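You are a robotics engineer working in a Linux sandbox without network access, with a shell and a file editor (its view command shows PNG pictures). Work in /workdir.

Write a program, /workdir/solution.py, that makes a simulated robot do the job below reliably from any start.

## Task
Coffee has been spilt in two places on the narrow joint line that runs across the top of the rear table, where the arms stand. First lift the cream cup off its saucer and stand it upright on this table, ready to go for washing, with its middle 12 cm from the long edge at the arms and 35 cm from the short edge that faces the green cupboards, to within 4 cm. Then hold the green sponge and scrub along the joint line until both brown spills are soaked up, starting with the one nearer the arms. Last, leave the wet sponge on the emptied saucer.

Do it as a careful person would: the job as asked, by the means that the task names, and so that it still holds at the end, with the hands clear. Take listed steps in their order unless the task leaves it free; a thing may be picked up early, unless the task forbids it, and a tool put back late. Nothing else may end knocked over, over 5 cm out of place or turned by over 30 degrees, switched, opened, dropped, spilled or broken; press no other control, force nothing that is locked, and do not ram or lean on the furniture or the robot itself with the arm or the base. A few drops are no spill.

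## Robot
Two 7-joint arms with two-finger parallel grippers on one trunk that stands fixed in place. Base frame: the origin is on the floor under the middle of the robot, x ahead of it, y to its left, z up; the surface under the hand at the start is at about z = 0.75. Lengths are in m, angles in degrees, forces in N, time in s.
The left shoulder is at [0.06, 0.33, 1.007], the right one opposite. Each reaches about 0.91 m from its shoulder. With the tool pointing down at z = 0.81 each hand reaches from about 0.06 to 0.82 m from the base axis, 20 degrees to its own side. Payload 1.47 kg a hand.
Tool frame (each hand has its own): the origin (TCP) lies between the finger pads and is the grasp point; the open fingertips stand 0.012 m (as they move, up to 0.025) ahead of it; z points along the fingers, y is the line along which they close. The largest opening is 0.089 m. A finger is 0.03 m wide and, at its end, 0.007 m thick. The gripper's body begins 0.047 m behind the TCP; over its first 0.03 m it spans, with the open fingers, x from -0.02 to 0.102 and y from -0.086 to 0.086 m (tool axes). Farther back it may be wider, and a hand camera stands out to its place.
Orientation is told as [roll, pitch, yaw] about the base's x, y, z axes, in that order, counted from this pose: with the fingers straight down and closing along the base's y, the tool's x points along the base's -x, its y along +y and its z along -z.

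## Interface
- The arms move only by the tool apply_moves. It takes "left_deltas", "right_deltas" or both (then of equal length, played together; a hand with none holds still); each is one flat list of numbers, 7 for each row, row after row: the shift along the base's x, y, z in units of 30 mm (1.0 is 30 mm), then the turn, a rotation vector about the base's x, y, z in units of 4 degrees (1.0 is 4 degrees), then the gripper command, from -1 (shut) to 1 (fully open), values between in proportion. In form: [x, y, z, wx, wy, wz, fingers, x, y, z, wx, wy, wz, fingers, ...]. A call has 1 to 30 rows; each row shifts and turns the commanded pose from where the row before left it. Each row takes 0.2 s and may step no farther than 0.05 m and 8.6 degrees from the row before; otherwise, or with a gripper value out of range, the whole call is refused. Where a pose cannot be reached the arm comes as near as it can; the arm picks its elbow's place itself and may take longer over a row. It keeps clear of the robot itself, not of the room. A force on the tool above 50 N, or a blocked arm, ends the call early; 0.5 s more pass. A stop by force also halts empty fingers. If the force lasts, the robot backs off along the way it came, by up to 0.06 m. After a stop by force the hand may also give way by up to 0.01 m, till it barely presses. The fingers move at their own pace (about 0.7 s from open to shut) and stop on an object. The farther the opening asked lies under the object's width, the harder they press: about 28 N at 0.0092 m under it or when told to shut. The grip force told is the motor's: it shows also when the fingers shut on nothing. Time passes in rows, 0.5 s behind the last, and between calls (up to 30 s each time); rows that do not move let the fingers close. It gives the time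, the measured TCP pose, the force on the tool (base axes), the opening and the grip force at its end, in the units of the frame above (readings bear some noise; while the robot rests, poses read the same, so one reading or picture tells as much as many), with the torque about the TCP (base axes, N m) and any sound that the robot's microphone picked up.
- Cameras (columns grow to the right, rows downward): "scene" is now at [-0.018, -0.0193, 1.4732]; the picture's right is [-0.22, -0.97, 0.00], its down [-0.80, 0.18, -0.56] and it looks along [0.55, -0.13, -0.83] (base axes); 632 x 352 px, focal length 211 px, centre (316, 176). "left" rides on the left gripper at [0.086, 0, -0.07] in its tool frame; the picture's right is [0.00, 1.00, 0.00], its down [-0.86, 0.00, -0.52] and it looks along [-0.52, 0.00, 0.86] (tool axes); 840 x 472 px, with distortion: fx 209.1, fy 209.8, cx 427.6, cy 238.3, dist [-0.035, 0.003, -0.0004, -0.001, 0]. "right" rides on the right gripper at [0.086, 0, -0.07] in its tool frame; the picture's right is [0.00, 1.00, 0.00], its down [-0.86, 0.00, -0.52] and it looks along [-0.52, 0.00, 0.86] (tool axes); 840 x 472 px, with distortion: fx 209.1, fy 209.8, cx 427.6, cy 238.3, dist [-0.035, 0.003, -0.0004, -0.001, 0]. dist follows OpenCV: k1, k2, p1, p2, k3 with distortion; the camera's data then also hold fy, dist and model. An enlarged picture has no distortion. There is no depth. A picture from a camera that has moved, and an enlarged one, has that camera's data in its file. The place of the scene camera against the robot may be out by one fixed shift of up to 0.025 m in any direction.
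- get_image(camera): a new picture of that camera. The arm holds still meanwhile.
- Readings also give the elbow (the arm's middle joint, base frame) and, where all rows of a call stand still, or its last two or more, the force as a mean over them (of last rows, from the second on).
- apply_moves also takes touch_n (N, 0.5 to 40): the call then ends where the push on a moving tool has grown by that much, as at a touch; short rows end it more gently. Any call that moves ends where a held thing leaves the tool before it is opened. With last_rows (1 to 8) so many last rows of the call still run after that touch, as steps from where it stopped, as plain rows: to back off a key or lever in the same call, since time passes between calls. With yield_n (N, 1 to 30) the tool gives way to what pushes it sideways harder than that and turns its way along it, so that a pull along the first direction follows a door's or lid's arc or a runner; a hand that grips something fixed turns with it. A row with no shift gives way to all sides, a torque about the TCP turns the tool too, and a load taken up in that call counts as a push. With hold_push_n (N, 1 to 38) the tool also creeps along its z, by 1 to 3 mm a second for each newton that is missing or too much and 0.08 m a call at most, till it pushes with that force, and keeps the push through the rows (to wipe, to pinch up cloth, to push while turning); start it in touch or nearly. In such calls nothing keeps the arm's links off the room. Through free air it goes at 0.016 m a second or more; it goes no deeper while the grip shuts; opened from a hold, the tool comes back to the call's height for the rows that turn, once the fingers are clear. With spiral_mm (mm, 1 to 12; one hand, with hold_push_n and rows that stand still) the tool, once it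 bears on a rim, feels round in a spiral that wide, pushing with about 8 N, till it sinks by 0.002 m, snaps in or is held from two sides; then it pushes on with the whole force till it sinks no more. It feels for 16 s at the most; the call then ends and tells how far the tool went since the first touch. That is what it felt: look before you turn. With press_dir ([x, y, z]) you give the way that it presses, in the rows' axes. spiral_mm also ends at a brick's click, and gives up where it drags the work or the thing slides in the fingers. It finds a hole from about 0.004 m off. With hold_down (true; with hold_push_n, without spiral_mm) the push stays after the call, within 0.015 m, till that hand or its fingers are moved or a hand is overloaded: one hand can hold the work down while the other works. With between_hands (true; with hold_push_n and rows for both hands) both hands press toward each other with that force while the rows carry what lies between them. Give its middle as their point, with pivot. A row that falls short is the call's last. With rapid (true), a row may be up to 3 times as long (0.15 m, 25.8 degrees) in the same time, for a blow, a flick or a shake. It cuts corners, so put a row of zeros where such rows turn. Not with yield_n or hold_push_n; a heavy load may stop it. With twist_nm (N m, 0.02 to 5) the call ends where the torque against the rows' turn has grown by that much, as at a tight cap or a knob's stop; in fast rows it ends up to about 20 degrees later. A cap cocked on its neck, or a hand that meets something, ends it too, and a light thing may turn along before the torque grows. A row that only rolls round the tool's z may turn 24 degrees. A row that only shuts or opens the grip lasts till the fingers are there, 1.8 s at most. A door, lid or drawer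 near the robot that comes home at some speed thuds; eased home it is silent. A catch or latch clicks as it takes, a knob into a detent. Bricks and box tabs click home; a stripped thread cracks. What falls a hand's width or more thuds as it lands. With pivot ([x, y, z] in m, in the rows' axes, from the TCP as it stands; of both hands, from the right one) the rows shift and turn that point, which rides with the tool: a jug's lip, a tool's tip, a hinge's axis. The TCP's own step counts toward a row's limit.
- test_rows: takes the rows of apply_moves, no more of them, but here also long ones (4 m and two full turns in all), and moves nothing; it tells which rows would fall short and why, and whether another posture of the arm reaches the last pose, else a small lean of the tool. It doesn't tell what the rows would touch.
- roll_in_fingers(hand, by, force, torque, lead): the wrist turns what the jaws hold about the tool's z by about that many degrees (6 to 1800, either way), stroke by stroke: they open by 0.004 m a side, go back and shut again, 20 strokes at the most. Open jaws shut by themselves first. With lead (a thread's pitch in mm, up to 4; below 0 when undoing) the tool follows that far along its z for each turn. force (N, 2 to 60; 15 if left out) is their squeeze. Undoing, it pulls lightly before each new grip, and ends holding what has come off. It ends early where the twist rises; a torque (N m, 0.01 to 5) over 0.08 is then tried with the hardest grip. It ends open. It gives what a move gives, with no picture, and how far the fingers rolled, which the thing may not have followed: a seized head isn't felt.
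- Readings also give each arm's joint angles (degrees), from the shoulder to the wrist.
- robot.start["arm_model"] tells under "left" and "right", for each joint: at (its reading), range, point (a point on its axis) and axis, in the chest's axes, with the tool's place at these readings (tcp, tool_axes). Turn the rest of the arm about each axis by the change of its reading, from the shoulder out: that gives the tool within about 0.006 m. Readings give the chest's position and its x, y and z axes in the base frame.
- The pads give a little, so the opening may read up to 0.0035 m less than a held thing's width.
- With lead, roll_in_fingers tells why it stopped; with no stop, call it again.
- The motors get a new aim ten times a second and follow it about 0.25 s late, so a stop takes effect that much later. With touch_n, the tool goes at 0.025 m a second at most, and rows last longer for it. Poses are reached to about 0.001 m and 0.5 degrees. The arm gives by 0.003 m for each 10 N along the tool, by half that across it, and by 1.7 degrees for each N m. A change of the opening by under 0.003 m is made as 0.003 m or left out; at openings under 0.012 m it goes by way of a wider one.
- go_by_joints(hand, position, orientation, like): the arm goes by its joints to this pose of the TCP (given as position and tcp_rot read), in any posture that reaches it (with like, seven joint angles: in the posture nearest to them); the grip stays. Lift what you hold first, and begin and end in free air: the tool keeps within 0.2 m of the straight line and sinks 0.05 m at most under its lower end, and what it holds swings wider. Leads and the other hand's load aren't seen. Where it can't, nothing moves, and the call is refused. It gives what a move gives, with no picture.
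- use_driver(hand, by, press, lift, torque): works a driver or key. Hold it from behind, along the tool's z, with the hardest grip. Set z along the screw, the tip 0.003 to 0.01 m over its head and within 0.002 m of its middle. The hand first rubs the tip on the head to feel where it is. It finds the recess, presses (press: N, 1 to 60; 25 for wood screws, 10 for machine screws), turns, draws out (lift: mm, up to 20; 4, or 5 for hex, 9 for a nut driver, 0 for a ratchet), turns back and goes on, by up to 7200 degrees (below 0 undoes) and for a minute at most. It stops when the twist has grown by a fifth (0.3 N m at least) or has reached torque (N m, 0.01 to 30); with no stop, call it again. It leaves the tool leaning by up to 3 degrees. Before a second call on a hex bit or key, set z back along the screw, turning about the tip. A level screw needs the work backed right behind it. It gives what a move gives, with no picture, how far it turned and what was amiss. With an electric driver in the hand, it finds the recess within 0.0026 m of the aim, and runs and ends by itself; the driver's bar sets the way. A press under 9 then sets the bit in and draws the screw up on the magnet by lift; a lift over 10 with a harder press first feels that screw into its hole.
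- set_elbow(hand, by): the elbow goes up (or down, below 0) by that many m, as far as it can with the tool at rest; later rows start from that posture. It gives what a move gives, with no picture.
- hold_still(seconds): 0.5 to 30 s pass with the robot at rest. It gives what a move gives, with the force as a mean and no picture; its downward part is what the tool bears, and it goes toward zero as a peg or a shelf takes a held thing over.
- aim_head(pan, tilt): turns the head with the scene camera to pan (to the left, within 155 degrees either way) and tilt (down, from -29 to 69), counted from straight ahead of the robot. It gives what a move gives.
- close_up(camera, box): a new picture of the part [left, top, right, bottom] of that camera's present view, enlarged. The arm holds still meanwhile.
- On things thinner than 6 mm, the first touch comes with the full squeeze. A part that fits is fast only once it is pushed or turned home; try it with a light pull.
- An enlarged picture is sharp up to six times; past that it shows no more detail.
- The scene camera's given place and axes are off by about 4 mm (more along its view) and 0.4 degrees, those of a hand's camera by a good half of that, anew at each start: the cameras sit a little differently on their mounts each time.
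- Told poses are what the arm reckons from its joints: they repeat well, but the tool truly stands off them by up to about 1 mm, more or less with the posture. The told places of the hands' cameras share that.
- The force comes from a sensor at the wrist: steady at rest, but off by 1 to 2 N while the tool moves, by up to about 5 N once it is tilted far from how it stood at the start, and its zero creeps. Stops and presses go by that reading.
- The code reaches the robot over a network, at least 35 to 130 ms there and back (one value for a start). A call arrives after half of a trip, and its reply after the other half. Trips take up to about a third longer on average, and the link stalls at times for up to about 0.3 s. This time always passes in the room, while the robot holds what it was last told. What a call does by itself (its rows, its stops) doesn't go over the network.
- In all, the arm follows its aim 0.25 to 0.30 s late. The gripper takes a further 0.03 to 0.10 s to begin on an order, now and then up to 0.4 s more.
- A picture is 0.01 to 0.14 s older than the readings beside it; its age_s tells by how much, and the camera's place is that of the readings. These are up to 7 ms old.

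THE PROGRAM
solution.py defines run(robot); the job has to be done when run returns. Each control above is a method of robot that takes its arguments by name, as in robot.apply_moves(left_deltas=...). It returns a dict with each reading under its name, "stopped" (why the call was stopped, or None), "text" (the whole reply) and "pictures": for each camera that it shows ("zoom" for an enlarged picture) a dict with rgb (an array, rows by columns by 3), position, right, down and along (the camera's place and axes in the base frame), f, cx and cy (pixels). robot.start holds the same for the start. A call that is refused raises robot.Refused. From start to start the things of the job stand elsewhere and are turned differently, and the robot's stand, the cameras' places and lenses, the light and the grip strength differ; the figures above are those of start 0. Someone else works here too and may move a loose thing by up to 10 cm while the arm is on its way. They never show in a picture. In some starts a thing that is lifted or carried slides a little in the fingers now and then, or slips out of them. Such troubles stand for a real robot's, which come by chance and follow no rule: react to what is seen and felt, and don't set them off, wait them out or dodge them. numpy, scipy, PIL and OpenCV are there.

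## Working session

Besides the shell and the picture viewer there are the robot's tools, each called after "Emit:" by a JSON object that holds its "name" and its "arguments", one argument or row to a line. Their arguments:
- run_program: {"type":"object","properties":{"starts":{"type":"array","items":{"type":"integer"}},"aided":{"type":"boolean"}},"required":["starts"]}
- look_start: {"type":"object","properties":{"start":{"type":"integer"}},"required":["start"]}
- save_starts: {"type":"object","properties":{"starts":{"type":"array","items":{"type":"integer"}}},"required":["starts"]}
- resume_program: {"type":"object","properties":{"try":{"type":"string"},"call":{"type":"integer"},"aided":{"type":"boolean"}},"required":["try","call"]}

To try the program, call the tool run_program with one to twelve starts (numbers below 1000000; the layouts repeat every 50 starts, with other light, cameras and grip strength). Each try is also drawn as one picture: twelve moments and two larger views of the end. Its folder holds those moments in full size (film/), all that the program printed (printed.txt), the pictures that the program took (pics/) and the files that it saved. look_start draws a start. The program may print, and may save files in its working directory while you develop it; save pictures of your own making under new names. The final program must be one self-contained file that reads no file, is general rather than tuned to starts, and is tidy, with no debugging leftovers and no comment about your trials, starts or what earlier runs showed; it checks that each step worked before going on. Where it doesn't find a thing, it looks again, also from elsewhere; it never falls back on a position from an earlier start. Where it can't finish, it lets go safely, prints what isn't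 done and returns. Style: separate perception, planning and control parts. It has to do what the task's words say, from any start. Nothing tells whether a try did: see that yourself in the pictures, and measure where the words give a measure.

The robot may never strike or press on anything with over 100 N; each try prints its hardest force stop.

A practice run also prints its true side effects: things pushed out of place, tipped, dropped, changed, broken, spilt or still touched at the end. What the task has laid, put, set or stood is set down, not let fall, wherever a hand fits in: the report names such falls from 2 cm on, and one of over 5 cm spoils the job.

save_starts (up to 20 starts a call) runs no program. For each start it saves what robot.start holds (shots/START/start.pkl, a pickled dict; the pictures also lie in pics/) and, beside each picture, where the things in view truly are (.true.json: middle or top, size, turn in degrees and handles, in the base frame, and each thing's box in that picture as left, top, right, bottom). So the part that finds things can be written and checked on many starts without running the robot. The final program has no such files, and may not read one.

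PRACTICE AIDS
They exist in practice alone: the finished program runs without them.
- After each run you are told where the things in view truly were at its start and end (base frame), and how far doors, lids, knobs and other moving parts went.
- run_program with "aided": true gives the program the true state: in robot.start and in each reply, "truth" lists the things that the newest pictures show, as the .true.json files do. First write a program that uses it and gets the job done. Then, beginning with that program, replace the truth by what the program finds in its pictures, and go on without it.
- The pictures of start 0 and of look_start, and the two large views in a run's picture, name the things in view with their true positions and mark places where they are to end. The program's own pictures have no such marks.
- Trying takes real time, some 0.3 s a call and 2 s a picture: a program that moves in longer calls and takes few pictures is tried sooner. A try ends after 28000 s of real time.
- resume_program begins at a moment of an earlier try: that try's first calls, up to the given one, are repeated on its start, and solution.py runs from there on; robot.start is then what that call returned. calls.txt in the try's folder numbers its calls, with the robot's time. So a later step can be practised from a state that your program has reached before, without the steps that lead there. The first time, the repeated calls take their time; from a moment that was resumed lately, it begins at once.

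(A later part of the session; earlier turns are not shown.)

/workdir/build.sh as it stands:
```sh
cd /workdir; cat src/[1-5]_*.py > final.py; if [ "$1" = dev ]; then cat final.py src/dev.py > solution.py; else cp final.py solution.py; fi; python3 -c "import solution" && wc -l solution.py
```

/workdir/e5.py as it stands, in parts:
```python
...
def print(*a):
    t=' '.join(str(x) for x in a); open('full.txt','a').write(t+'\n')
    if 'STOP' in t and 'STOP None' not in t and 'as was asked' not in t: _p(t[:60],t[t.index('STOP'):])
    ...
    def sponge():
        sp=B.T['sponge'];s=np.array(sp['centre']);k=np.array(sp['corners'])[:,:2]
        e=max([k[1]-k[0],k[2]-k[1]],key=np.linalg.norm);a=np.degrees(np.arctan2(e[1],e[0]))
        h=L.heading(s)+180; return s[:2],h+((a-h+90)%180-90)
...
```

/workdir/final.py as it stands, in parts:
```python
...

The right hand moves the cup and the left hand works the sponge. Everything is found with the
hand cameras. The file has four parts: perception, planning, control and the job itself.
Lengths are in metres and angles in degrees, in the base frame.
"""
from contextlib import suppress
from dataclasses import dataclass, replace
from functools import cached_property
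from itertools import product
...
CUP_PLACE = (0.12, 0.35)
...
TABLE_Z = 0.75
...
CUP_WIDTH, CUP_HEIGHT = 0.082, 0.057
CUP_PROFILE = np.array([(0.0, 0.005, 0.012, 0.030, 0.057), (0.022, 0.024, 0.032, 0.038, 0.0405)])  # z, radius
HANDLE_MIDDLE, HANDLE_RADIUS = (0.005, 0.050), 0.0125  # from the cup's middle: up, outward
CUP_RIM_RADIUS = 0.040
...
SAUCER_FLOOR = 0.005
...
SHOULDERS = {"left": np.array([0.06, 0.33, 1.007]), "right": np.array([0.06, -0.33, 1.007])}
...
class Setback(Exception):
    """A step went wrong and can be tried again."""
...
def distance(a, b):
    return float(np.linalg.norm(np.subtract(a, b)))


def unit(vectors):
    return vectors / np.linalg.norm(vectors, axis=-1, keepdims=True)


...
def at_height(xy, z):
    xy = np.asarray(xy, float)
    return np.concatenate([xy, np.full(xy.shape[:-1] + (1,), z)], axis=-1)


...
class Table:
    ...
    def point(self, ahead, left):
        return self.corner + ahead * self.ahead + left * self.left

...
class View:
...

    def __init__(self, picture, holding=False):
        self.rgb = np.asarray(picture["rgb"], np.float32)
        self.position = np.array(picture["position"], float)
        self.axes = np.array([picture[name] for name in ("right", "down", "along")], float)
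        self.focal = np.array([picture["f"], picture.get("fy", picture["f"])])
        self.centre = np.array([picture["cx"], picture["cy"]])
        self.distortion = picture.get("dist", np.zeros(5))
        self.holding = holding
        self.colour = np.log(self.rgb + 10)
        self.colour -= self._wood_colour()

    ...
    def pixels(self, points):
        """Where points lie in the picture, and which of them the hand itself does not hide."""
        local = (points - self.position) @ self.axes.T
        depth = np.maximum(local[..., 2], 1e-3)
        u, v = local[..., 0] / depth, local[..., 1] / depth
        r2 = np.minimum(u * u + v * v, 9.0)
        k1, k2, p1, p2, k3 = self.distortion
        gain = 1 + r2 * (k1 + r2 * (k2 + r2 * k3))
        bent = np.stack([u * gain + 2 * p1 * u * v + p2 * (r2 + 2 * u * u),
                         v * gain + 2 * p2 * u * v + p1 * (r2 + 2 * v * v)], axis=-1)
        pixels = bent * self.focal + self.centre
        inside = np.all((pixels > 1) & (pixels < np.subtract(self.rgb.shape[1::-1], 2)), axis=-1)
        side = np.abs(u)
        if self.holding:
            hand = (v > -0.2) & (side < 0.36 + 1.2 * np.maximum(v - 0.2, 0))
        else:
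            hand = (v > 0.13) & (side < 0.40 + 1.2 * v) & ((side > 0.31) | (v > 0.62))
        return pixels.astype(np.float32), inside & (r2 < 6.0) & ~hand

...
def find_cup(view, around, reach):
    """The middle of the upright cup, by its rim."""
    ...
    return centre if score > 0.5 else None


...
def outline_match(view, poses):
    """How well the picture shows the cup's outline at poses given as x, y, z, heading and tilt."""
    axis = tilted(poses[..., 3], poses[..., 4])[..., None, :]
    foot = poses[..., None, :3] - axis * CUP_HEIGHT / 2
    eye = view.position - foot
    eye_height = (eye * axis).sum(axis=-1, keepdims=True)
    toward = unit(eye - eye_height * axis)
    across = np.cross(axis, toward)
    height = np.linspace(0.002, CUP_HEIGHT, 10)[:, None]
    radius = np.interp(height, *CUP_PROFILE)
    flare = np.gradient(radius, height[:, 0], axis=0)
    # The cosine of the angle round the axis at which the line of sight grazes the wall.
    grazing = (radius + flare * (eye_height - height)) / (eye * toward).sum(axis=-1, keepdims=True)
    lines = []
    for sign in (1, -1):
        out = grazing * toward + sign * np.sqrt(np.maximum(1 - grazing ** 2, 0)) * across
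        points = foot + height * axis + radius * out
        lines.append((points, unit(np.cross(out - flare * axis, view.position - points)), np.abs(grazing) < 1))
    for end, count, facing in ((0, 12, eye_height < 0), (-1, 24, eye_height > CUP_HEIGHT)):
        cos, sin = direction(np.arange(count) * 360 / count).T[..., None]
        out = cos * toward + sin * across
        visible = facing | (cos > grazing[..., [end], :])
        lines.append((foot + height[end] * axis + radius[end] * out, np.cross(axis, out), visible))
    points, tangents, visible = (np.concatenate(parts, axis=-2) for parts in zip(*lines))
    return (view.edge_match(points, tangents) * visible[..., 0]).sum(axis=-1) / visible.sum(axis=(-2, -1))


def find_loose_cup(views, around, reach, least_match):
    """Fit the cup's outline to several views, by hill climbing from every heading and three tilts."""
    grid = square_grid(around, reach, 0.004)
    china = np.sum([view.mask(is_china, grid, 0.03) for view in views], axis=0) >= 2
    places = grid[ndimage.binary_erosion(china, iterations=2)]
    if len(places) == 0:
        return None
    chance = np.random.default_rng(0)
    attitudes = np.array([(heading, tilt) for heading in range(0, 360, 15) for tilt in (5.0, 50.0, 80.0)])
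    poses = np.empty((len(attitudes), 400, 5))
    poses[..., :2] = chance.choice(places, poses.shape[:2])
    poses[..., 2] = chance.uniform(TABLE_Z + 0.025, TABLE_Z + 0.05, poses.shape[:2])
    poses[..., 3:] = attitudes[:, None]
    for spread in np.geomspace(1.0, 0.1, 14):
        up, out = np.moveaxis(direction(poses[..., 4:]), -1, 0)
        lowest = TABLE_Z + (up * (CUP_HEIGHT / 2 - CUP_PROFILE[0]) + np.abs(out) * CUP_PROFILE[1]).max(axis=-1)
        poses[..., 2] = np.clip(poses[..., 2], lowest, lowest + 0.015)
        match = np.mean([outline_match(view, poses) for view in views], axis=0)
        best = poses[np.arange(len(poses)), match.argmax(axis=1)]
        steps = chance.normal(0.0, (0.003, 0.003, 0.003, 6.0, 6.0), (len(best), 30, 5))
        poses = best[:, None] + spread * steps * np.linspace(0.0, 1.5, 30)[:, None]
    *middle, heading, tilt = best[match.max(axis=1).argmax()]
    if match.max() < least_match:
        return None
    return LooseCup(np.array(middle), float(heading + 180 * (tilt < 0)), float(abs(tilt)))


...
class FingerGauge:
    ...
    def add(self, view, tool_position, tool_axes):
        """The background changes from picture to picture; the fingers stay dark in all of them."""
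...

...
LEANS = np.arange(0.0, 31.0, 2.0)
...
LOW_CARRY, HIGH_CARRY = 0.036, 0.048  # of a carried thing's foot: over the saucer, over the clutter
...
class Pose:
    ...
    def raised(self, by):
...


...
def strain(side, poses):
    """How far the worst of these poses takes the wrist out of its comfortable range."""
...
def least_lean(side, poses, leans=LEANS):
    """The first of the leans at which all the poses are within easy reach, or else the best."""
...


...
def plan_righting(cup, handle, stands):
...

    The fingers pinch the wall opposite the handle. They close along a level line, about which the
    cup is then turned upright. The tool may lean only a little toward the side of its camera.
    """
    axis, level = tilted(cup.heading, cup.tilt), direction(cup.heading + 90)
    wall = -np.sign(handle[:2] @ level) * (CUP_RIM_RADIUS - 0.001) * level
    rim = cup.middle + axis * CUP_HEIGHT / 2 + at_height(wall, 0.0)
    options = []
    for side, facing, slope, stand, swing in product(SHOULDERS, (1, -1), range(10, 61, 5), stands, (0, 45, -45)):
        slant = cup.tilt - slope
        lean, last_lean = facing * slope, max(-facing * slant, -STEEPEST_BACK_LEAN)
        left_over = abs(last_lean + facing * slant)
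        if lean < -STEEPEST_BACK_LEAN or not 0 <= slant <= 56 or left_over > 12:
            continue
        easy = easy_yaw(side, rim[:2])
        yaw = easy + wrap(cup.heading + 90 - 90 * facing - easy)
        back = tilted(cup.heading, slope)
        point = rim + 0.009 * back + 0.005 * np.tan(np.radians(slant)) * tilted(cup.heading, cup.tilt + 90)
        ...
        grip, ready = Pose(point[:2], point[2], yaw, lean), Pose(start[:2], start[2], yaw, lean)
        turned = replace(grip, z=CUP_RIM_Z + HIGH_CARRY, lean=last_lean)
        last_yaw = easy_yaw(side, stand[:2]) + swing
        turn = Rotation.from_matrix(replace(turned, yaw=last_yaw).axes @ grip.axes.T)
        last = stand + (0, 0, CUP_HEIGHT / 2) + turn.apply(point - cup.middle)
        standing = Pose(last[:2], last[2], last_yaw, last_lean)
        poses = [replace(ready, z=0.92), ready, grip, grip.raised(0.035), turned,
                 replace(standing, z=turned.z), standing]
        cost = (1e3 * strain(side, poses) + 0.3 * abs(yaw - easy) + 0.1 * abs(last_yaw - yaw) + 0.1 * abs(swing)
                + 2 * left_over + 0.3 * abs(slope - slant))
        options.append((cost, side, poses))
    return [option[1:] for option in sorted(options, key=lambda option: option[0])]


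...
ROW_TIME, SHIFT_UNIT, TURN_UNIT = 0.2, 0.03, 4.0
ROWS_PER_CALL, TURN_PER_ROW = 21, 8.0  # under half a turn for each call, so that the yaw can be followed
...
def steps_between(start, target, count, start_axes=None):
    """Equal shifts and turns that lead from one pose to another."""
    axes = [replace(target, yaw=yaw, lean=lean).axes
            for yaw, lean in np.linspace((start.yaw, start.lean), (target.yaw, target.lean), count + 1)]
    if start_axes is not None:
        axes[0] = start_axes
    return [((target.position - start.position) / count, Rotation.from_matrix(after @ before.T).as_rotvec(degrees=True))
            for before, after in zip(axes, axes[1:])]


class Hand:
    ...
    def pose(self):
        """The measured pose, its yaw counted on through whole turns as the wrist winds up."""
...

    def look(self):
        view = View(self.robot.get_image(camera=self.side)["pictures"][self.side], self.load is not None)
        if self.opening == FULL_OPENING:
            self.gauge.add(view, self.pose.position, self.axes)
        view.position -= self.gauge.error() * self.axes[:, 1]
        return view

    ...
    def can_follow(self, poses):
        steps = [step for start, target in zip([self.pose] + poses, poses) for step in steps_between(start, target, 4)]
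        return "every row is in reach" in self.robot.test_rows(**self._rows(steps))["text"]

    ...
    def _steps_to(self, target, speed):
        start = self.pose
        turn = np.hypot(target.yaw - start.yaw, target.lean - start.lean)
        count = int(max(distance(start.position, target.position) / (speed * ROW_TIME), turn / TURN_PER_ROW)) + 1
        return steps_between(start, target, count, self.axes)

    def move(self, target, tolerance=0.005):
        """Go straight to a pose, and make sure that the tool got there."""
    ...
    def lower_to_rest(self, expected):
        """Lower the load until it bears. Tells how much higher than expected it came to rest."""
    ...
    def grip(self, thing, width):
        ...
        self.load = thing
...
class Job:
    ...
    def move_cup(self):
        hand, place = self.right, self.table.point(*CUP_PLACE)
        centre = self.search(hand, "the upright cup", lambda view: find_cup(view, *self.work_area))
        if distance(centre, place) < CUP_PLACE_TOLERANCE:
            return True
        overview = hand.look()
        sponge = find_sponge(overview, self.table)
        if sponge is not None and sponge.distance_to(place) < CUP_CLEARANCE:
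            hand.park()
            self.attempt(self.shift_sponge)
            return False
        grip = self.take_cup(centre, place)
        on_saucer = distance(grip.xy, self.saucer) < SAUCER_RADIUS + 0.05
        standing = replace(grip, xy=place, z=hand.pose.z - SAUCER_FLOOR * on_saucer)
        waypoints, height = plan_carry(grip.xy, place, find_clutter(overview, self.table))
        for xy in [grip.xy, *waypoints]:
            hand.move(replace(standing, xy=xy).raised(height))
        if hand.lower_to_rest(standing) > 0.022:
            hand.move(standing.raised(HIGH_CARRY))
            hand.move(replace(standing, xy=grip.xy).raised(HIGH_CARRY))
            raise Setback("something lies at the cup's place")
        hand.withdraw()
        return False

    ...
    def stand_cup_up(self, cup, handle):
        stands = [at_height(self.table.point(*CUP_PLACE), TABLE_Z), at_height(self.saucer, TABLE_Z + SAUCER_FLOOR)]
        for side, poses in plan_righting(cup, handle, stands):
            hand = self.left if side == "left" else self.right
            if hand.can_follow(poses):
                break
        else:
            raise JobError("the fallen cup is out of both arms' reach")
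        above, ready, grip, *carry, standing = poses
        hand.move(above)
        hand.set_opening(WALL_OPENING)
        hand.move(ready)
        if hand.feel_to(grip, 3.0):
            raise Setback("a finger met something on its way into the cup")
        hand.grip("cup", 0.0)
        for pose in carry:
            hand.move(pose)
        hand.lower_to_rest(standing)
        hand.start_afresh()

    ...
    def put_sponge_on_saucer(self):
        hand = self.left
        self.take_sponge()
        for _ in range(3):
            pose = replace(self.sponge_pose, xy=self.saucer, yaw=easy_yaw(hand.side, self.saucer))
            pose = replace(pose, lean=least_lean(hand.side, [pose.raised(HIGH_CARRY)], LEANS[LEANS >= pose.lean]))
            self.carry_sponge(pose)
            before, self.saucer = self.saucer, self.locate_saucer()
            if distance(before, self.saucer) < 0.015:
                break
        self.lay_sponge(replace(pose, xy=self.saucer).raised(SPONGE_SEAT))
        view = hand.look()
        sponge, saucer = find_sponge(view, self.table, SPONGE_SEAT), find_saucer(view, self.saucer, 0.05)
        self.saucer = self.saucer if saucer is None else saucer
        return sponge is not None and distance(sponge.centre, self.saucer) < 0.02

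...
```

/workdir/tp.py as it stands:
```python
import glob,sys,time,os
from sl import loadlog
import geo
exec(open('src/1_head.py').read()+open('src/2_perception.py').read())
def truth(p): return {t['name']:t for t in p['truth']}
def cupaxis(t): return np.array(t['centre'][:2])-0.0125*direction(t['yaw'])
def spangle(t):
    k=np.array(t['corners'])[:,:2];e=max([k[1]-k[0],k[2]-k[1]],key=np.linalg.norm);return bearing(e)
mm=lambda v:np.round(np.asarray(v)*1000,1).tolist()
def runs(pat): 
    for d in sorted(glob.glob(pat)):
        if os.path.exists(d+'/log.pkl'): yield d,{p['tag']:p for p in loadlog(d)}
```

```bash
cd /workdir && python3 - <<'EOF'
def sub(p,a,b,n=1):
    s=open(p).read();assert s.count(a)>=1,(p,a);open(p,'w').write(s.replace(a,b))
sub('src/5_job.py','''        if hand.lower_to_rest(standing) > 0.022:
            hand.move(standing.raised(HIGH_CARRY))
            hand.move(replace(standing, xy=grip.xy).raised(HIGH_CARRY))
            raise Setback("something lies at the cup's place")
''','''        # An early touch is harmless if the cup has only slid down in the fingers: its rim tells.
        if hand.lower_to_rest(standing) > 0.022 and find_cup(hand.look(), place, 0.012) is None:
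            lifted = hand.pose.raised(0.025)
            hand.move(lifted)
            hand.move(replace(lifted, xy=grip.xy))
            raise Setback("the cup does not come down onto the table")
''')
sub('src/4_control.py','self.load is not None)','self.load == "sponge")')
sub('src/2_perception.py','picture, holding=False','picture, holds_sponge')
sub('src/2_perception.py','self.holding = holding','self.holds_sponge = holds_sponge')
sub('src/2_perception.py','if self.holding:','if self.holds_sponge:')
EOF
grep -n "holding" src/[1-5]*.py *.py | grep -v "^solution\|^final" | cut -c1-150 | head; sh build.sh; awk 'length>110{print FILENAME": "FNR": "length}' src/[1-5]*.py; python3 -m pyflakes final.py 2>&1 | head; python3 -m pycodestyle --version 2>&1 | head -1
```

```text
mg.py:13:        t=truth(p);v=View(p,p['holding']);g=p['tag']
mg2.py:9:        if p['side']!='left' or not p['holding']: continue
mg2.py:19:        v.holding=False
1122 solution.py
src/2_perception.py: 324: 111
src/2_perception.py: 349: 111
src/3_planning.py: 111: 113
src/3_planning.py: 130: 112
src/4_control.py: 17: 120
src/4_control.py: 64: 119
src/4_control.py: 87: 113
src/5_job.py: 142: 115
src/5_job.py: 257: 114
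python3.13: No module named pyflakes
python3.13: No module named pycodestyle
```

```bash
cd /workdir && python3 - <<'EOF'
import glob,ast,numpy as np
n=0;starts=set()
for f in sorted(glob.glob('runs/0*/full.txt')):
    first={};gripped=set();n+=1;starts.add(f.split('_start')[1].split('/')[0]);told=set()
    for l in open(f):
        if 'grip/set_opening' in l or '/grip' in l: gripped.add('coffee' if ' right ' in l else 'sponge')
        if l.startswith('LOOK') and '[(' in l:
            for t in ast.literal_eval(l[l.index('[('):]):
                first.setdefault(t[0],t[1])
                if t[0] not in gripped and np.linalg.norm(np.subtract(t[1],first[t[0]]))>0.006 and t[0] not in told:
                    told.add(t[0]);print(f,t[0],first[t[0]],t[1],l.split()[2])
print(n,len(starts))
EOF
```

```text
runs/007_start0/full.txt coffee cup [0.554, -0.083, 0.783] [0.554, -0.083, 0.828] [('coffee
runs/007_start0/full.txt sponge [0.441, 0.185, 0.766] [0.44, 0.185, 0.796] [('coffee
runs/007_start1/full.txt sponge [0.353, 0.032, 0.766] [0.352, 0.033, 0.796] [('coffee
runs/007_start1/full.txt coffee cup [0.52, -0.033, 0.783] [0.487, -0.094, 0.783] [('coffee
runs/007_start1/full.txt saucer [0.513, -0.023, 0.76] [0.491, -0.067, 0.76] [('coffee
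runs/007_start11/full.txt coffee cup [0.654, 0.017, 0.783] [0.653, 0.017, 0.828] [('coffee
runs/007_start11/full.txt sponge [0.464, 0.257, 0.766] [0.463, 0.259, 0.797] [('coffee
runs/007_start12/full.txt coffee cup [0.598, -0.089, 0.783] [0.598, -0.089, 0.828] [('coffee
runs/007_start12/full.txt sponge [0.549, 0.074, 0.766] [0.547, 0.074, 0.796] [('coffee
runs/007_start2/full.txt coffee cup [0.515, -0.033, 0.783] [0.515, -0.033, 0.828] [('coffee
runs/007_start2/full.txt sponge [0.316, -0.028, 0.766] [0.315, -0.026, 0.797] [('coffee
runs/007_start3/full.txt coffee cup [0.693, -0.082, 0.783] [0.693, -0.082, 0.829] [('coffee
runs/007_start3/full.txt sponge [0.501, 0.17, 0.766] [0.501, 0.17, 0.795] [('coffee
runs/007_start5/full.txt coffee cup [0.679, -0.032, 0.783] [0.68, -0.032, 0.828] [('coffee
runs/007_start5/full.txt sponge [0.291, 0.099, 0.766] [0.29, 0.1, 0.799] [('coffee
runs/007_start6/full.txt coffee cup [0.701, -0.032, 0.783] [0.702, -0.033, 0.828] [('coffee
runs/007_start6/full.txt sponge [0.527, -0.075, 0.766] [0.526, -0.075, 0.796] [('coffee
runs/007_start7/full.txt coffee cup [0.517, -0.033, 0.783] [0.517, -0.032, 0.828] [('coffee
runs/007_start7/full.txt sponge [0.378, -0.053, 0.766] [0.377, -0.052, 0.797] [('coffee
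runs/007_start8/full.txt coffee cup [0.598, -0.061, 0.783] [0.598, -0.06, 0.828] [('coffee
runs/007_start8/full.txt sponge [0.283, 0.131, 0.766] [0.282, 0.133, 0.797] [('coffee
runs/011_start6/full.txt sponge [0.527, -0.075, 0.766] [0.519, -0.073, 0.766] 7_stand_cup_aside/move_cup/search/look/look
runs/018_start15/full.txt saucer [0.526, -0.023, 0.76] [0.519, -0.028, 0.775] 7_stand_cup_aside/see_to_fallen_cup/look_from/look/look
67 40
```

```bash
cd /workdir && cut -c1-200 runs/007_start1/full.txt | head -24; cat runs/007_start1/printed.txt | head -5 | cut -c1-200
```

```text
t=5.3 left [0.4187, 0.2199, 1.0303] [-0.2, 29.9, 179.9] F [0.0, -0.1, 0.1] T [0.03, 0.01, -0.02] w 0.0888 0.0 J [-2.1, -44.6, 21.3, 152.6, 9.4, 41.2, 11.8] E [-0.11, 0.3051, 1.25] STOP None
t=5.3 right [0.3997, -0.2212, 1.0299] [-0.1, 29.9, -180.0] F [0.8, -0.1, -0.7] T [0.02, 0.05, 0.01] w 0.0888 0.1 J [-5.8, -50.9, 25.1, 154.7, 16.5, 44.6, 6.9] E [-0.1342, -0.2877, 1.229] STOP None
LOOK surveyR [('coffee cup', [0.52, -0.033, 0.783], 0), ('sponge', [0.353, 0.032, 0.766], None), ('saucer', [0.513, -0.023, 0.76], 0)]
LOOK surveyL [('coffee cup', [0.52, -0.033, 0.783], 0), ('sponge', [0.353, 0.032, 0.766], None), ('saucer', [0.513, -0.023, 0.76], 0)]
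t=6.9 left [0.3801, 0.3603, 1.0309] [0.2, 30.1, 179.9] F [0.1, 0.0, -0.2] T [0.03, 0.0, -0.01] w 0.0888 0.0 J [-6.1, -57.4, -1.3, 160.5, 3.6, 47.0, -9.0] E [-0.157, 0.308, 1.2091] STOP None
t=9.5 right [0.5133, -0.0222, 0.8999] [0.0, 0.0, -110.1] F [0.2, -0.1, 0.0] T [0.02, 0.03, 0.0] w 0.0888 0.0 J [8.5, 20.7, 28.9, 104.4, -11.7, 57.8, -27.7] E [0.2011, -0.2829, 1.2651] STOP None
LOOK cupA [('coffee cup', [0.52, -0.033, 0.783], 0), ('sponge', [0.353, 0.032, 0.766], None), ('saucer', [0.513, -0.023, 0.76], 0)]
t=10.4 right [0.511, -0.022, 0.8652] [0.0, 0.0, -110.2] F [-0.1, 0.2, 0.2] T [-0.03, 0.01, 0.0] w 0.0888 0.1 J [9.2, 23.2, 28.0, 107.1, -13.4, 52.9, -26.4] E [0.2121, -0.2802, 1.258] STOP None
LOOK cupB [('coffee cup', [0.52, -0.033, 0.783], 0), ('sponge', [0.353, 0.032, 0.766], None), ('saucer', [0.513, -0.023, 0.76], 0)]
t=13.7 right [0.5128, -0.0234, 0.8655] [0.0, 0.2, 150.1] F [-0.1, 0.0, 0.0] T [-0.01, -0.03, 0.01] w 0.0888 0.1 J [23.4, 21.2, 11.9, 107.2, -5.6, 52.1, 67.8] E [0.197, -0.2589, 1.262] STOP None
LOOK cupC [('coffee cup', [0.52, -0.033, 0.783], 0), ('sponge', [0.353, 0.032, 0.766], None), ('saucer', [0.513, -0.023, 0.76], 0)]
t=14.6 right [0.5135, -0.0228, 0.8401] [0.2, 0.0, 150.2] F [0.1, 0.4, 0.3] T [-0.06, 0.0, 0.01] w 0.0888 0.1 J [23.7, 23.8, 11.5, 108.0, -6.3, 49.1, 68.2] E [0.207, -0.254, 1.2541] STOP None
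LOOK cupD [('coffee cup', [0.52, -0.033, 0.783], 0), ('sponge', [0.353, 0.032, 0.766], None), ('saucer', [0.513, -0.023, 0.76], 0)]
t=17.1 right [0.5125, -0.0232, 0.797] [-0.2, -0.1, 149.7] F [-0.1, 0.0, 0.1] T [-0.01, -0.01, 0.01] w 0.0888 0.0 J [24.2, 27.8, 10.7, 109.9, -7.1, 42.8, 69.2] E [0.2221, -0.247, 1.242] STOP None
t=18.5 right [0.5125, -0.0232, 0.7973] [0.0, -0.1, 149.7] F [-0.2, -0.4, 0.1] T [0.02, 0.0, 0.0] w 0.0816 25.8 J [24.2, 27.8, 10.7, 109.8, -7.2, 43.0, 69.2] E [0.2219, -0.2461, 1.242] STOP None
t=20.1 right [0.5125, -0.0235, 0.8421] [0.1, -0.2, 149.8] F [-0.4, -0.5, -0.1] T [0.05, -0.01, 0.0] w 0.018 1.8 J [23.8, 23.4, 11.3, 108.2, -5.7, 49.1, 68.2] E [0.205, -0.255, 1.2561] STOP stopped in 
LOOK lifted [('coffee cup', [0.518, -0.034, 0.783], 0), ('sponge', [0.353, 0.032, 0.766], None), ('saucer', [0.513, -0.023, 0.76], 0)]
t=23.0 right [0.359, -0.17, 0.8413] [-0.1, -0.1, 149.8] F [-0.2, 0.0, -0.1] T [-0.02, -0.02, 0.0] w 0.0 21.0 J [18.8, -13.0, 9.6, 153.5, 3.5, 39.3, 55.7] E [0.0428, -0.3269, 1.304] STOP None
LOOK carried [('coffee cup', [0.518, -0.034, 0.783], 0), ('sponge', [0.353, 0.032, 0.766], None), ('saucer', [0.513, -0.023, 0.76], 0)]
t=26.7 right [0.3607, -0.1695, 0.7866] [0.1, -0.2, 149.8] F [-0.2, 0.3, 0.1] T [-0.05, -0.03, 0.01] w 0.0 21.1 J [18.0, -2.7, 10.2, 155.2, 1.2, 27.5, 57.4] E [0.0931, -0.309, 1.302] STOP None
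t=28.5 right [0.3612, -0.1698, 0.7868] [0.0, -0.1, 149.8] F [0.0, 0.1, 0.1] T [-0.03, -0.01, 0.0] w 0.0888 0.1 J [18.0, -2.6, 10.2, 155.2, 1.2, 27.5, 57.3] E [0.0931, -0.309, 1.302] STOP None
t=30.5 right [0.3593, -0.1699, 0.8893] [0.0, -0.1, 149.7] F [-0.1, -0.2, -0.5] T [0.02, -0.01, 0.01] w 0.0888 0.1 J [18.6, -19.4, 9.4, 149.8, 4.2, 49.4, 55.0] E [0.0118, -0.3369, 1.3007] STOP None
LOOK placed [('coffee cup', [0.518, -0.034, 0.783], 0), ('sponge', [0.353, 0.032, 0.766], None), ('saucer', [0.513, -0.023, 0.76], 0)]
t=32.4 right [0.4004, -0.2501, 1.0304] [0.3, 29.9, -179.5] F [0.6, 0.0, -1.0] T [0.01, 0.0, 0.01] w 0.0888 0.0 J [18.1, -48.6, -0.6, 156.3, -13.1, 44.3, 24.2] E [-0.1161, -0.3882, 1.2398] STOP None
t=20.1 right [0.5125, -0.0235, 0.8421] [0.1, -0.2, 149.8] F  STOP stopped in row 5 (right hand): the held thing left the tool; the commanded pose is now the measured one
```

```bash
cd /workdir && python3 - <<'EOF'
def sub(p,a,b):
    s=open(p).read();assert s.count(a)==1,(p,a,s.count(a));open(p,'w').write(s.replace(a,b))
sub('src/1_head.py','''The right hand moves the cup and the left hand works the sponge. Everything is found with the
hand cameras. The file has four parts: perception, planning, control and the job itself.
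Lengths are in metres and angles in degrees, in the base frame.
''','''The right hand moves the cup and the left hand works the sponge. Everything is found with the
hand cameras, and each step is repeated until its result has been seen. A thing that has slipped
is looked for and taken again; a cup that has tipped over is stood up first.

The file has four parts: perception, planning, control and the job itself.
Lengths are in metres and angles in degrees, in the base frame.
''')
sub('src/1_head.py','''CUP_PROFILE = np.array([(0.0, 0.005, 0.012, 0.030, 0.057), (0.022, 0.024, 0.032, 0.038, 0.0405)])  # z, radius
''','''CUP_PROFILE = np.array([(0.0, 0.005, 0.012, 0.030, 0.057),  # heights
                        (0.022, 0.024, 0.032, 0.038, 0.0405)])  # radii
''')
sub('src/2_perception.py','''        lines.append((points, unit(np.cross(out - flare * axis, view.position - points)), np.abs(grazing) < 1))
''','''        tangents = unit(np.cross(out - flare * axis, view.position - points))
        lines.append((points, tangents, np.abs(grazing) < 1))
''')
sub('src/2_perception.py','''        lowest = TABLE_Z + (up * (CUP_HEIGHT / 2 - CUP_PROFILE[0]) + np.abs(out) * CUP_PROFILE[1]).max(axis=-1)
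''','''        depths = up * (CUP_HEIGHT / 2 - CUP_PROFILE[0]) + np.abs(out) * CUP_PROFILE[1]
        lowest = TABLE_Z + depths.max(axis=-1)
''')
sub('src/3_planning.py','''    for side, facing, slope, stand, swing in product(SHOULDERS, (1, -1), range(10, 61, 5), stands, (0, 45, -45)):
''','''    choices = product(SHOULDERS, (1, -1), range(10, 61, 5), stands, (0, 45, -45))
    for side, facing, slope, stand, swing in choices:
''')
sub('src/3_planning.py','''        cost = (1e3 * strain(side, poses) + 0.3 * abs(yaw - easy) + 0.1 * abs(last_yaw - yaw) + 0.1 * abs(swing)
                + 2 * left_over + 0.3 * abs(slope - slant))
''','''        cost = (1e3 * strain(side, poses) + 0.3 * abs(yaw - easy) + 0.1 * abs(last_yaw - yaw)
                + 0.1 * abs(swing) + 2 * left_over + 0.3 * abs(slope - slant))
''')
sub('src/4_control.py','''    axes = [replace(target, yaw=yaw, lean=lean).axes
            for yaw, lean in np.linspace((start.yaw, start.lean), (target.yaw, target.lean), count + 1)]
    if start_axes is not None:
        axes[0] = start_axes
    return [((target.position - start.position) / count, Rotation.from_matrix(after @ before.T).as_rotvec(degrees=True))
            for before, after in zip(axes, axes[1:])]
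''','''    shift = (target.position - start.position) / count
    axes = [replace(target, yaw=yaw, lean=lean).axes
            for yaw, lean in np.linspace((start.yaw, start.lean), (target.yaw, target.lean), count + 1)]
    if start_axes is not None:
        axes[0] = start_axes
    return [(shift, Rotation.from_matrix(after @ before.T).as_rotvec(degrees=True))
            for before, after in zip(axes, axes[1:])]
''')
sub('src/4_control.py','''        steps = [step for start, target in zip([self.pose] + poses, poses) for step in steps_between(start, target, 4)]
''','''        legs = zip([self.pose] + poses, poses)
        steps = [step for start, target in legs for step in steps_between(start, target, 4)]
''')
sub('src/4_control.py','''        count = int(max(distance(start.position, target.position) / (speed * ROW_TIME), turn / TURN_PER_ROW)) + 1
''','''        length = distance(start.position, target.position)
        count = int(max(length / (speed * ROW_TIME), turn / TURN_PER_ROW)) + 1
''')
sub('src/5_job.py','''        stands = [at_height(self.table.point(*CUP_PLACE), TABLE_Z), at_height(self.saucer, TABLE_Z + SAUCER_FLOOR)]
''','''        stands = [at_height(self.table.point(*CUP_PLACE), TABLE_Z),
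                  at_height(self.saucer, TABLE_Z + SAUCER_FLOOR)]
''')
sub('src/5_job.py','''            pose = replace(pose, lean=least_lean(hand.side, [pose.raised(HIGH_CARRY)], LEANS[LEANS >= pose.lean]))
''','''            leans = LEANS[LEANS >= pose.lean]
            pose = replace(pose, lean=least_lean(hand.side, [pose.raised(HIGH_CARRY)], leans))
''')
EOF
sh build.sh; awk 'length>110{print FILENAME": "FNR": "length}' final.py
python3 - <<'EOF'
import ast,re
src=open('/workdir/final.py').read();t=ast.parse(src)
names=[]
for n in ast.walk(t):
    if isinstance(n,(ast.FunctionDef,ast.ClassDef)): names.append(n.name)
    if isinstance(n,ast.Name) and isinstance(n.ctx,ast.Store): names.append(n.id)
    if isinstance(n,ast.alias): names.append(n.asname or n.name)
    if isinstance(n,ast.Attribute) and isinstance(n.ctx,ast.Store): names.append(n.attr)
print('once only:',[n for n in set(names) if len(re.findall(r'\b'+n+r'\b',src))<2])
# unused locals
for f in ast.walk(t):
    if isinstance(f,ast.FunctionDef):
        st={n.id for n in ast.walk(f) if isinstance(n,ast.Name) and isinstance(n.ctx,ast.Store)}|{a.arg for a in f.args.args}
        ld={n.id for n in ast.walk(f) if isinstance(n,ast.Name) and isinstance(n.ctx,ast.Load)}
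        if st-ld-{'_','self'}: print(f.name,st-ld)
print([ (i+1,l) for i,l in enumerate(src.split('\n')) if l!=l.rstrip()])
print(re.findall(r'\n\n\n\n+',src), [m.start() for m in re.finditer(r'[^\n]\n\n# ====',src)])
EOF
sh build.sh dev; echo "CUP_CLEARANCE=0.13" >> solution.py
```

```text
1134 solution.py
once only: []
[]
[] []
1174 solution.py
```

Emit:
{"name": "run_program", "arguments": {
  "starts": [107,117,67],
  "aided": true
}}

```text
start 107: the program ran to its end; ended at 183 s after 101 calls; force stops 0; side effects: none; picture: runs/024_start107/film.png
truly, at the start (base frame, m): coffee cup middle [0.517, -0.033, 0.783], turned -55.0 degrees; rear table top [0.607, 0.2, 0.75], turned 90.0 degrees; sponge middle [0.378, -0.053, 0.766]; saucer middle [0.51, -0.023, 0.76], turned 90.0 degrees; glasses case lid middle [0.502, -0.178, 0.779], turned to -0.0 degrees (shut 0.0, open 95.0); glasses case middle [0.502, -0.178, 0.759], turned 114.0 degrees; glass pebble middle [0.275, 0.435, 0.753], turned -110.0 degrees; glass pebble middle [0.317, 0.464, 0.753], turned 170.0 degrees
truly, at the end (base frame, m): coffee cup middle [0.364, -0.18, 0.778], turned -55.0 degrees; rear table top [0.607, 0.2, 0.75], turned 90.0 degrees; sponge middle [0.513, -0.024, 0.778]; saucer middle [0.51, -0.023, 0.76], turned 90.0 degrees; plastic wrapping film middle [0.508, 0.58, 0.754], its own corners [[0.669, 0.526, 0.758], [0.592, 0.73, 0.754], [0.354, 0.624, 0.762], [0.425, 0.471, 0.782]], 90% lying open; glasses case lid middle [0.502, -0.178, 0.779], turned to -0.0 degrees (shut 0.0, open 95.0); glasses case middle [0.502, -0.178, 0.759], turned 114.0 degrees
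truly, parts that move: glasses case lid turns from 0 (shut) to 95 (open) degrees: -0 at the start, -0 to -0 on the way, -0 at the end
Done: the cup is at its place, both spills are soaked up and the sponge is on the saucer.

start 117: the program ran to its end; ended at 148 s after 82 calls; force stops 0; side effects: none; picture: runs/024_start117/film.png
truly, at the start (base frame, m): coffee cup middle [0.542, -0.083, 0.783], turned -55.0 degrees; rear table top [0.557, 0.15, 0.75], turned 90.0 degrees; sponge middle [0.377, -0.051, 0.766]; saucer middle [0.535, -0.073, 0.76], turned 90.0 degrees; glasses case lid middle [0.526, -0.228, 0.779], turned to -0.0 degrees (shut 0.0, open 95.0); glasses case middle [0.526, -0.228, 0.759], turned 114.0 degrees; glass pebble middle [0.318, 0.389, 0.753], turned 90.0 degrees; kitchen roll middle [0.819, 0.139, 0.862], turned 90.0 degrees; glass pebble middle [0.248, 0.431, 0.753], turned -150.0 degrees
truly, at the end (base frame, m): coffee cup middle [0.316, -0.229, 0.778], turned -55.0 degrees; rear table top [0.557, 0.15, 0.75], turned 90.0 degrees; sponge middle [0.537, -0.074, 0.778]; saucer middle [0.535, -0.073, 0.76], turned 90.0 degrees; plastic wrapping film middle [0.458, 0.53, 0.754], its own corners [[0.619, 0.476, 0.758], [0.542, 0.68, 0.754], [0.304, 0.574, 0.762], [0.375, 0.421, 0.782]], 90% lying open; glasses case lid middle [0.526, -0.228, 0.779], turned to -0.0 degrees (shut 0.0, open 95.0); glasses case middle [0.526, -0.228, 0.759], turned 114.0 degrees
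truly, parts that move: glasses case lid turns from 0 (shut) to 95 (open) degrees: -0 at the start, -0 to -0 on the way, -0 at the end
Done: the cup is at its place, both spills are soaked up and the sponge is on the saucer.

start 67: the program ran to its end; ended at 178 s after 101 calls; force stops 0; side effects: none; picture: runs/024_start67/film.png
truly, at the start (base frame, m): coffee cup middle [0.542, -0.083, 0.783], turned -55.0 degrees; rear table top [0.557, 0.15, 0.75], turned 90.0 degrees; sponge middle [0.377, -0.051, 0.766]; saucer middle [0.535, -0.073, 0.76], turned 90.0 degrees; glasses case lid middle [0.526, -0.228, 0.779], turned to -0.0 degrees (shut 0.0, open 95.0); glasses case middle [0.526, -0.228, 0.759], turned 114.0 degrees; silk tulip middle [0.745, -0.412, 0.762], turned -88.0 degrees; dinner candle middle [0.82, -0.4, 0.761], turned 96.0 degrees; glass pebble middle [0.267, 0.414, 0.753], turned 170.0 degrees; glass pebble middle [0.226, 0.385, 0.753], turned -110.0 degrees; glass pebble middle [0.267, 0.454, 0.753], turned -70.0 degrees; kitchen roll middle [0.819, 0.139, 0.862], turned 90.0 degrees; plastic wrapping film middle [0.458, 0.53, 0.754], its own corners [[0.619, 0.476, 0.758], [0.542, 0.68, 0.754], [0.304, 0.574, 0.762], [0.375, 0.421, 0.782]], 90% lying open
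truly, at the end (base frame, m): coffee cup middle [0.318, -0.231, 0.778], turned -54.0 degrees; rear table top [0.557, 0.15, 0.75], turned 90.0 degrees; sponge middle [0.538, -0.076, 0.778]; saucer middle [0.535, -0.073, 0.76], turned 90.0 degrees; plastic wrapping film middle [0.458, 0.53, 0.754], its own corners [[0.619, 0.476, 0.758], [0.542, 0.68, 0.754], [0.304, 0.574, 0.762], [0.375, 0.421, 0.782]], 90% lying open; glasses case lid middle [0.526, -0.228, 0.779], turned to -0.0 degrees (shut 0.0, open 95.0); glasses case middle [0.526, -0.228, 0.759], turned 114.0 degrees
truly, parts that move: glasses case lid turns from 0 (shut) to 95 (open) degrees: -0 at the start, -0 to -0 on the way, -0 at the end
Done: the cup is at its place, both spills are soaked up and the sponge is on the saucer.
```

```bash
cd /workdir && for s in 107 117 67; do echo == $s; grep -c shift_sponge runs/024_start$s/full.txt; grep "move_cup/lower_to_rest\|take_cup/grip" runs/024_start$s/full.txt | cut -c1-110; done; for s in 107 67; do grep LOOK runs/024_start$s/full.txt | sed -E 's/^LOOK (\w+) ([0-9]+)_\S+/\1 \2/' | sed -n '6,12p' | cut -c1-130; done
```

```text
== 107
15
t=66.2 right move_cup/take_cup/grip/set_opening [0.5072, -0.019, 0.7945] [-0.3, 0.0, 125.3] F [0.1, 0.1, 0.7] 
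t=73.7 right stand_cup_aside/move_cup/lower_to_rest/feel_to [0.3566, -0.1651, 0.7929] [0.1, 0.0, 125.2] F [0.0
t=74.8 right stand_cup_aside/move_cup/lower_to_rest/feel_to [0.3571, -0.1647, 0.7926] [0.0, 0.0, 125.2] F [0.4
== 117
0
t=34.8 right move_cup/take_cup/grip/set_opening [0.5348, -0.069, 0.7949] [0.2, 0.3, 125.0] F [-0.2, -0.3, 0.3]
t=43.1 right stand_cup_aside/move_cup/lower_to_rest/feel_to [0.3079, -0.2167, 0.7901] [-0.2, 0.1, 124.9] F [-0
== 67
15
t=64.7 right move_cup/take_cup/grip/set_opening [0.5336, -0.0753, 0.7959] [-0.3, -0.1, 125.9] F [-0.9, 0.3, 1.
t=72.7 right stand_cup_aside/move_cup/lower_to_rest/feel_to [0.3129, -0.2205, 0.7933] [0.1, 0.0, 125.8] F [0.2
left 5 [('coffee', [0.517, -0.033, 0.783], 0), ('sponge', [0.378, -0.053, 0.766], None), ('saucer', [0.51, -0.023, 0.76], 0)]
left 6 [('coffee', [0.517, -0.033, 0.783], 0), ('sponge', [0.378, -0.053, 0.766], None), ('saucer', [0.51, -0.023, 0.76], 0)]
left 7 [('coffee', [0.517, -0.033, 0.783], 0), ('sponge', [0.379, -0.054, 0.766], None), ('saucer', [0.51, -0.023, 0.76], 0)]
right 8 [('coffee', [0.517, -0.033, 0.783], 0), ('sponge', [0.528, 0.217, 0.766], None), ('saucer', [0.51, -0.023, 0.76], 0)]
right 9 [('coffee', [0.517, -0.033, 0.783], 0), ('sponge', [0.528, 0.217, 0.766], None), ('saucer', [0.51, -0.023, 0.76], 0)]
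right 10 [('coffee', [0.517, -0.033, 0.783], 0), ('sponge', [0.528, 0.217, 0.766], None), ('saucer', [0.51, -0.023, 0.76], 0)]
right 11 [('coffee', [0.517, -0.033, 0.783], 0), ('sponge', [0.528, 0.217, 0.766], None), ('saucer', [0.51, -0.023, 0.76], 0)]
left 5 [('coffee', [0.542, -0.083, 0.783], 0), ('sponge', [0.377, -0.051, 0.766], None), ('saucer', [0.535, -0.073, 0.76], 0)]
left 6 [('coffee', [0.542, -0.083, 0.783], 0), ('sponge', [0.377, -0.051, 0.766], None), ('saucer', [0.535, -0.073, 0.76], 0)]
left 7 [('coffee', [0.542, -0.083, 0.783], 0), ('sponge', [0.378, -0.052, 0.766], None), ('saucer', [0.535, -0.073, 0.76], 0)]
right 8 [('coffee', [0.542, -0.083, 0.783], 0), ('sponge', [0.483, 0.16, 0.766], None), ('saucer', [0.535, -0.073, 0.76], 0)]
right 9 [('coffee', [0.542, -0.083, 0.783], 0), ('sponge', [0.483, 0.16, 0.766], None), ('saucer', [0.535, -0.073, 0.76], 0)]
right 10 [('coffee', [0.542, -0.083, 0.783], 0), ('sponge', [0.483, 0.16, 0.766], None), ('saucer', [0.535, -0.073, 0.76], 0)]
right 11 [('coffee', [0.542, -0.083, 0.783], 0), ('sponge', [0.483, 0.16, 0.766], None), ('saucer', [0.535, -0.073, 0.76], 0)]
```

```bash
cd /workdir && sh build.sh && cmp final.py solution.py && grep -n -i "truth\|open(\|pickle\|trial\|start [0-9]" solution.py; cat ba.py; md5sum solution.py
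```

```text
1134 solution.py
import sys
from tp import *
rows=[]
for d in sys.argv[1:]:
    L=loadlog(d)
    R=[p for p in L if p['side']=='right' and 'search' in p['tag']]
    tb=find_table(View(R[0]));r=[]
    for p in (R[0],R[-1]):
        v=View(p);a,l=np.meshgrid(np.arange(0.6,0.0,-0.0015),np.arange(0.84,0.62,-0.0015),indexing='ij');g=tb.point(a[...,None],l[...,None])
        col,seen=v.sample(at_height(g,0.75));r.append(np.clip(col[...,::-1]*300+140,0,255)*seen[...,None])
    im=np.ascontiguousarray(np.vstack(r));cv2.putText(im,d.split('start')[-1],(5,20),0,0.6,(0,255,255),2);rows.append(im)
cv2.imwrite('pics/a.png',np.hstack(rows).astype('u1'))
12c85928af13817b66223355c8ccaa9f  solution.py
```

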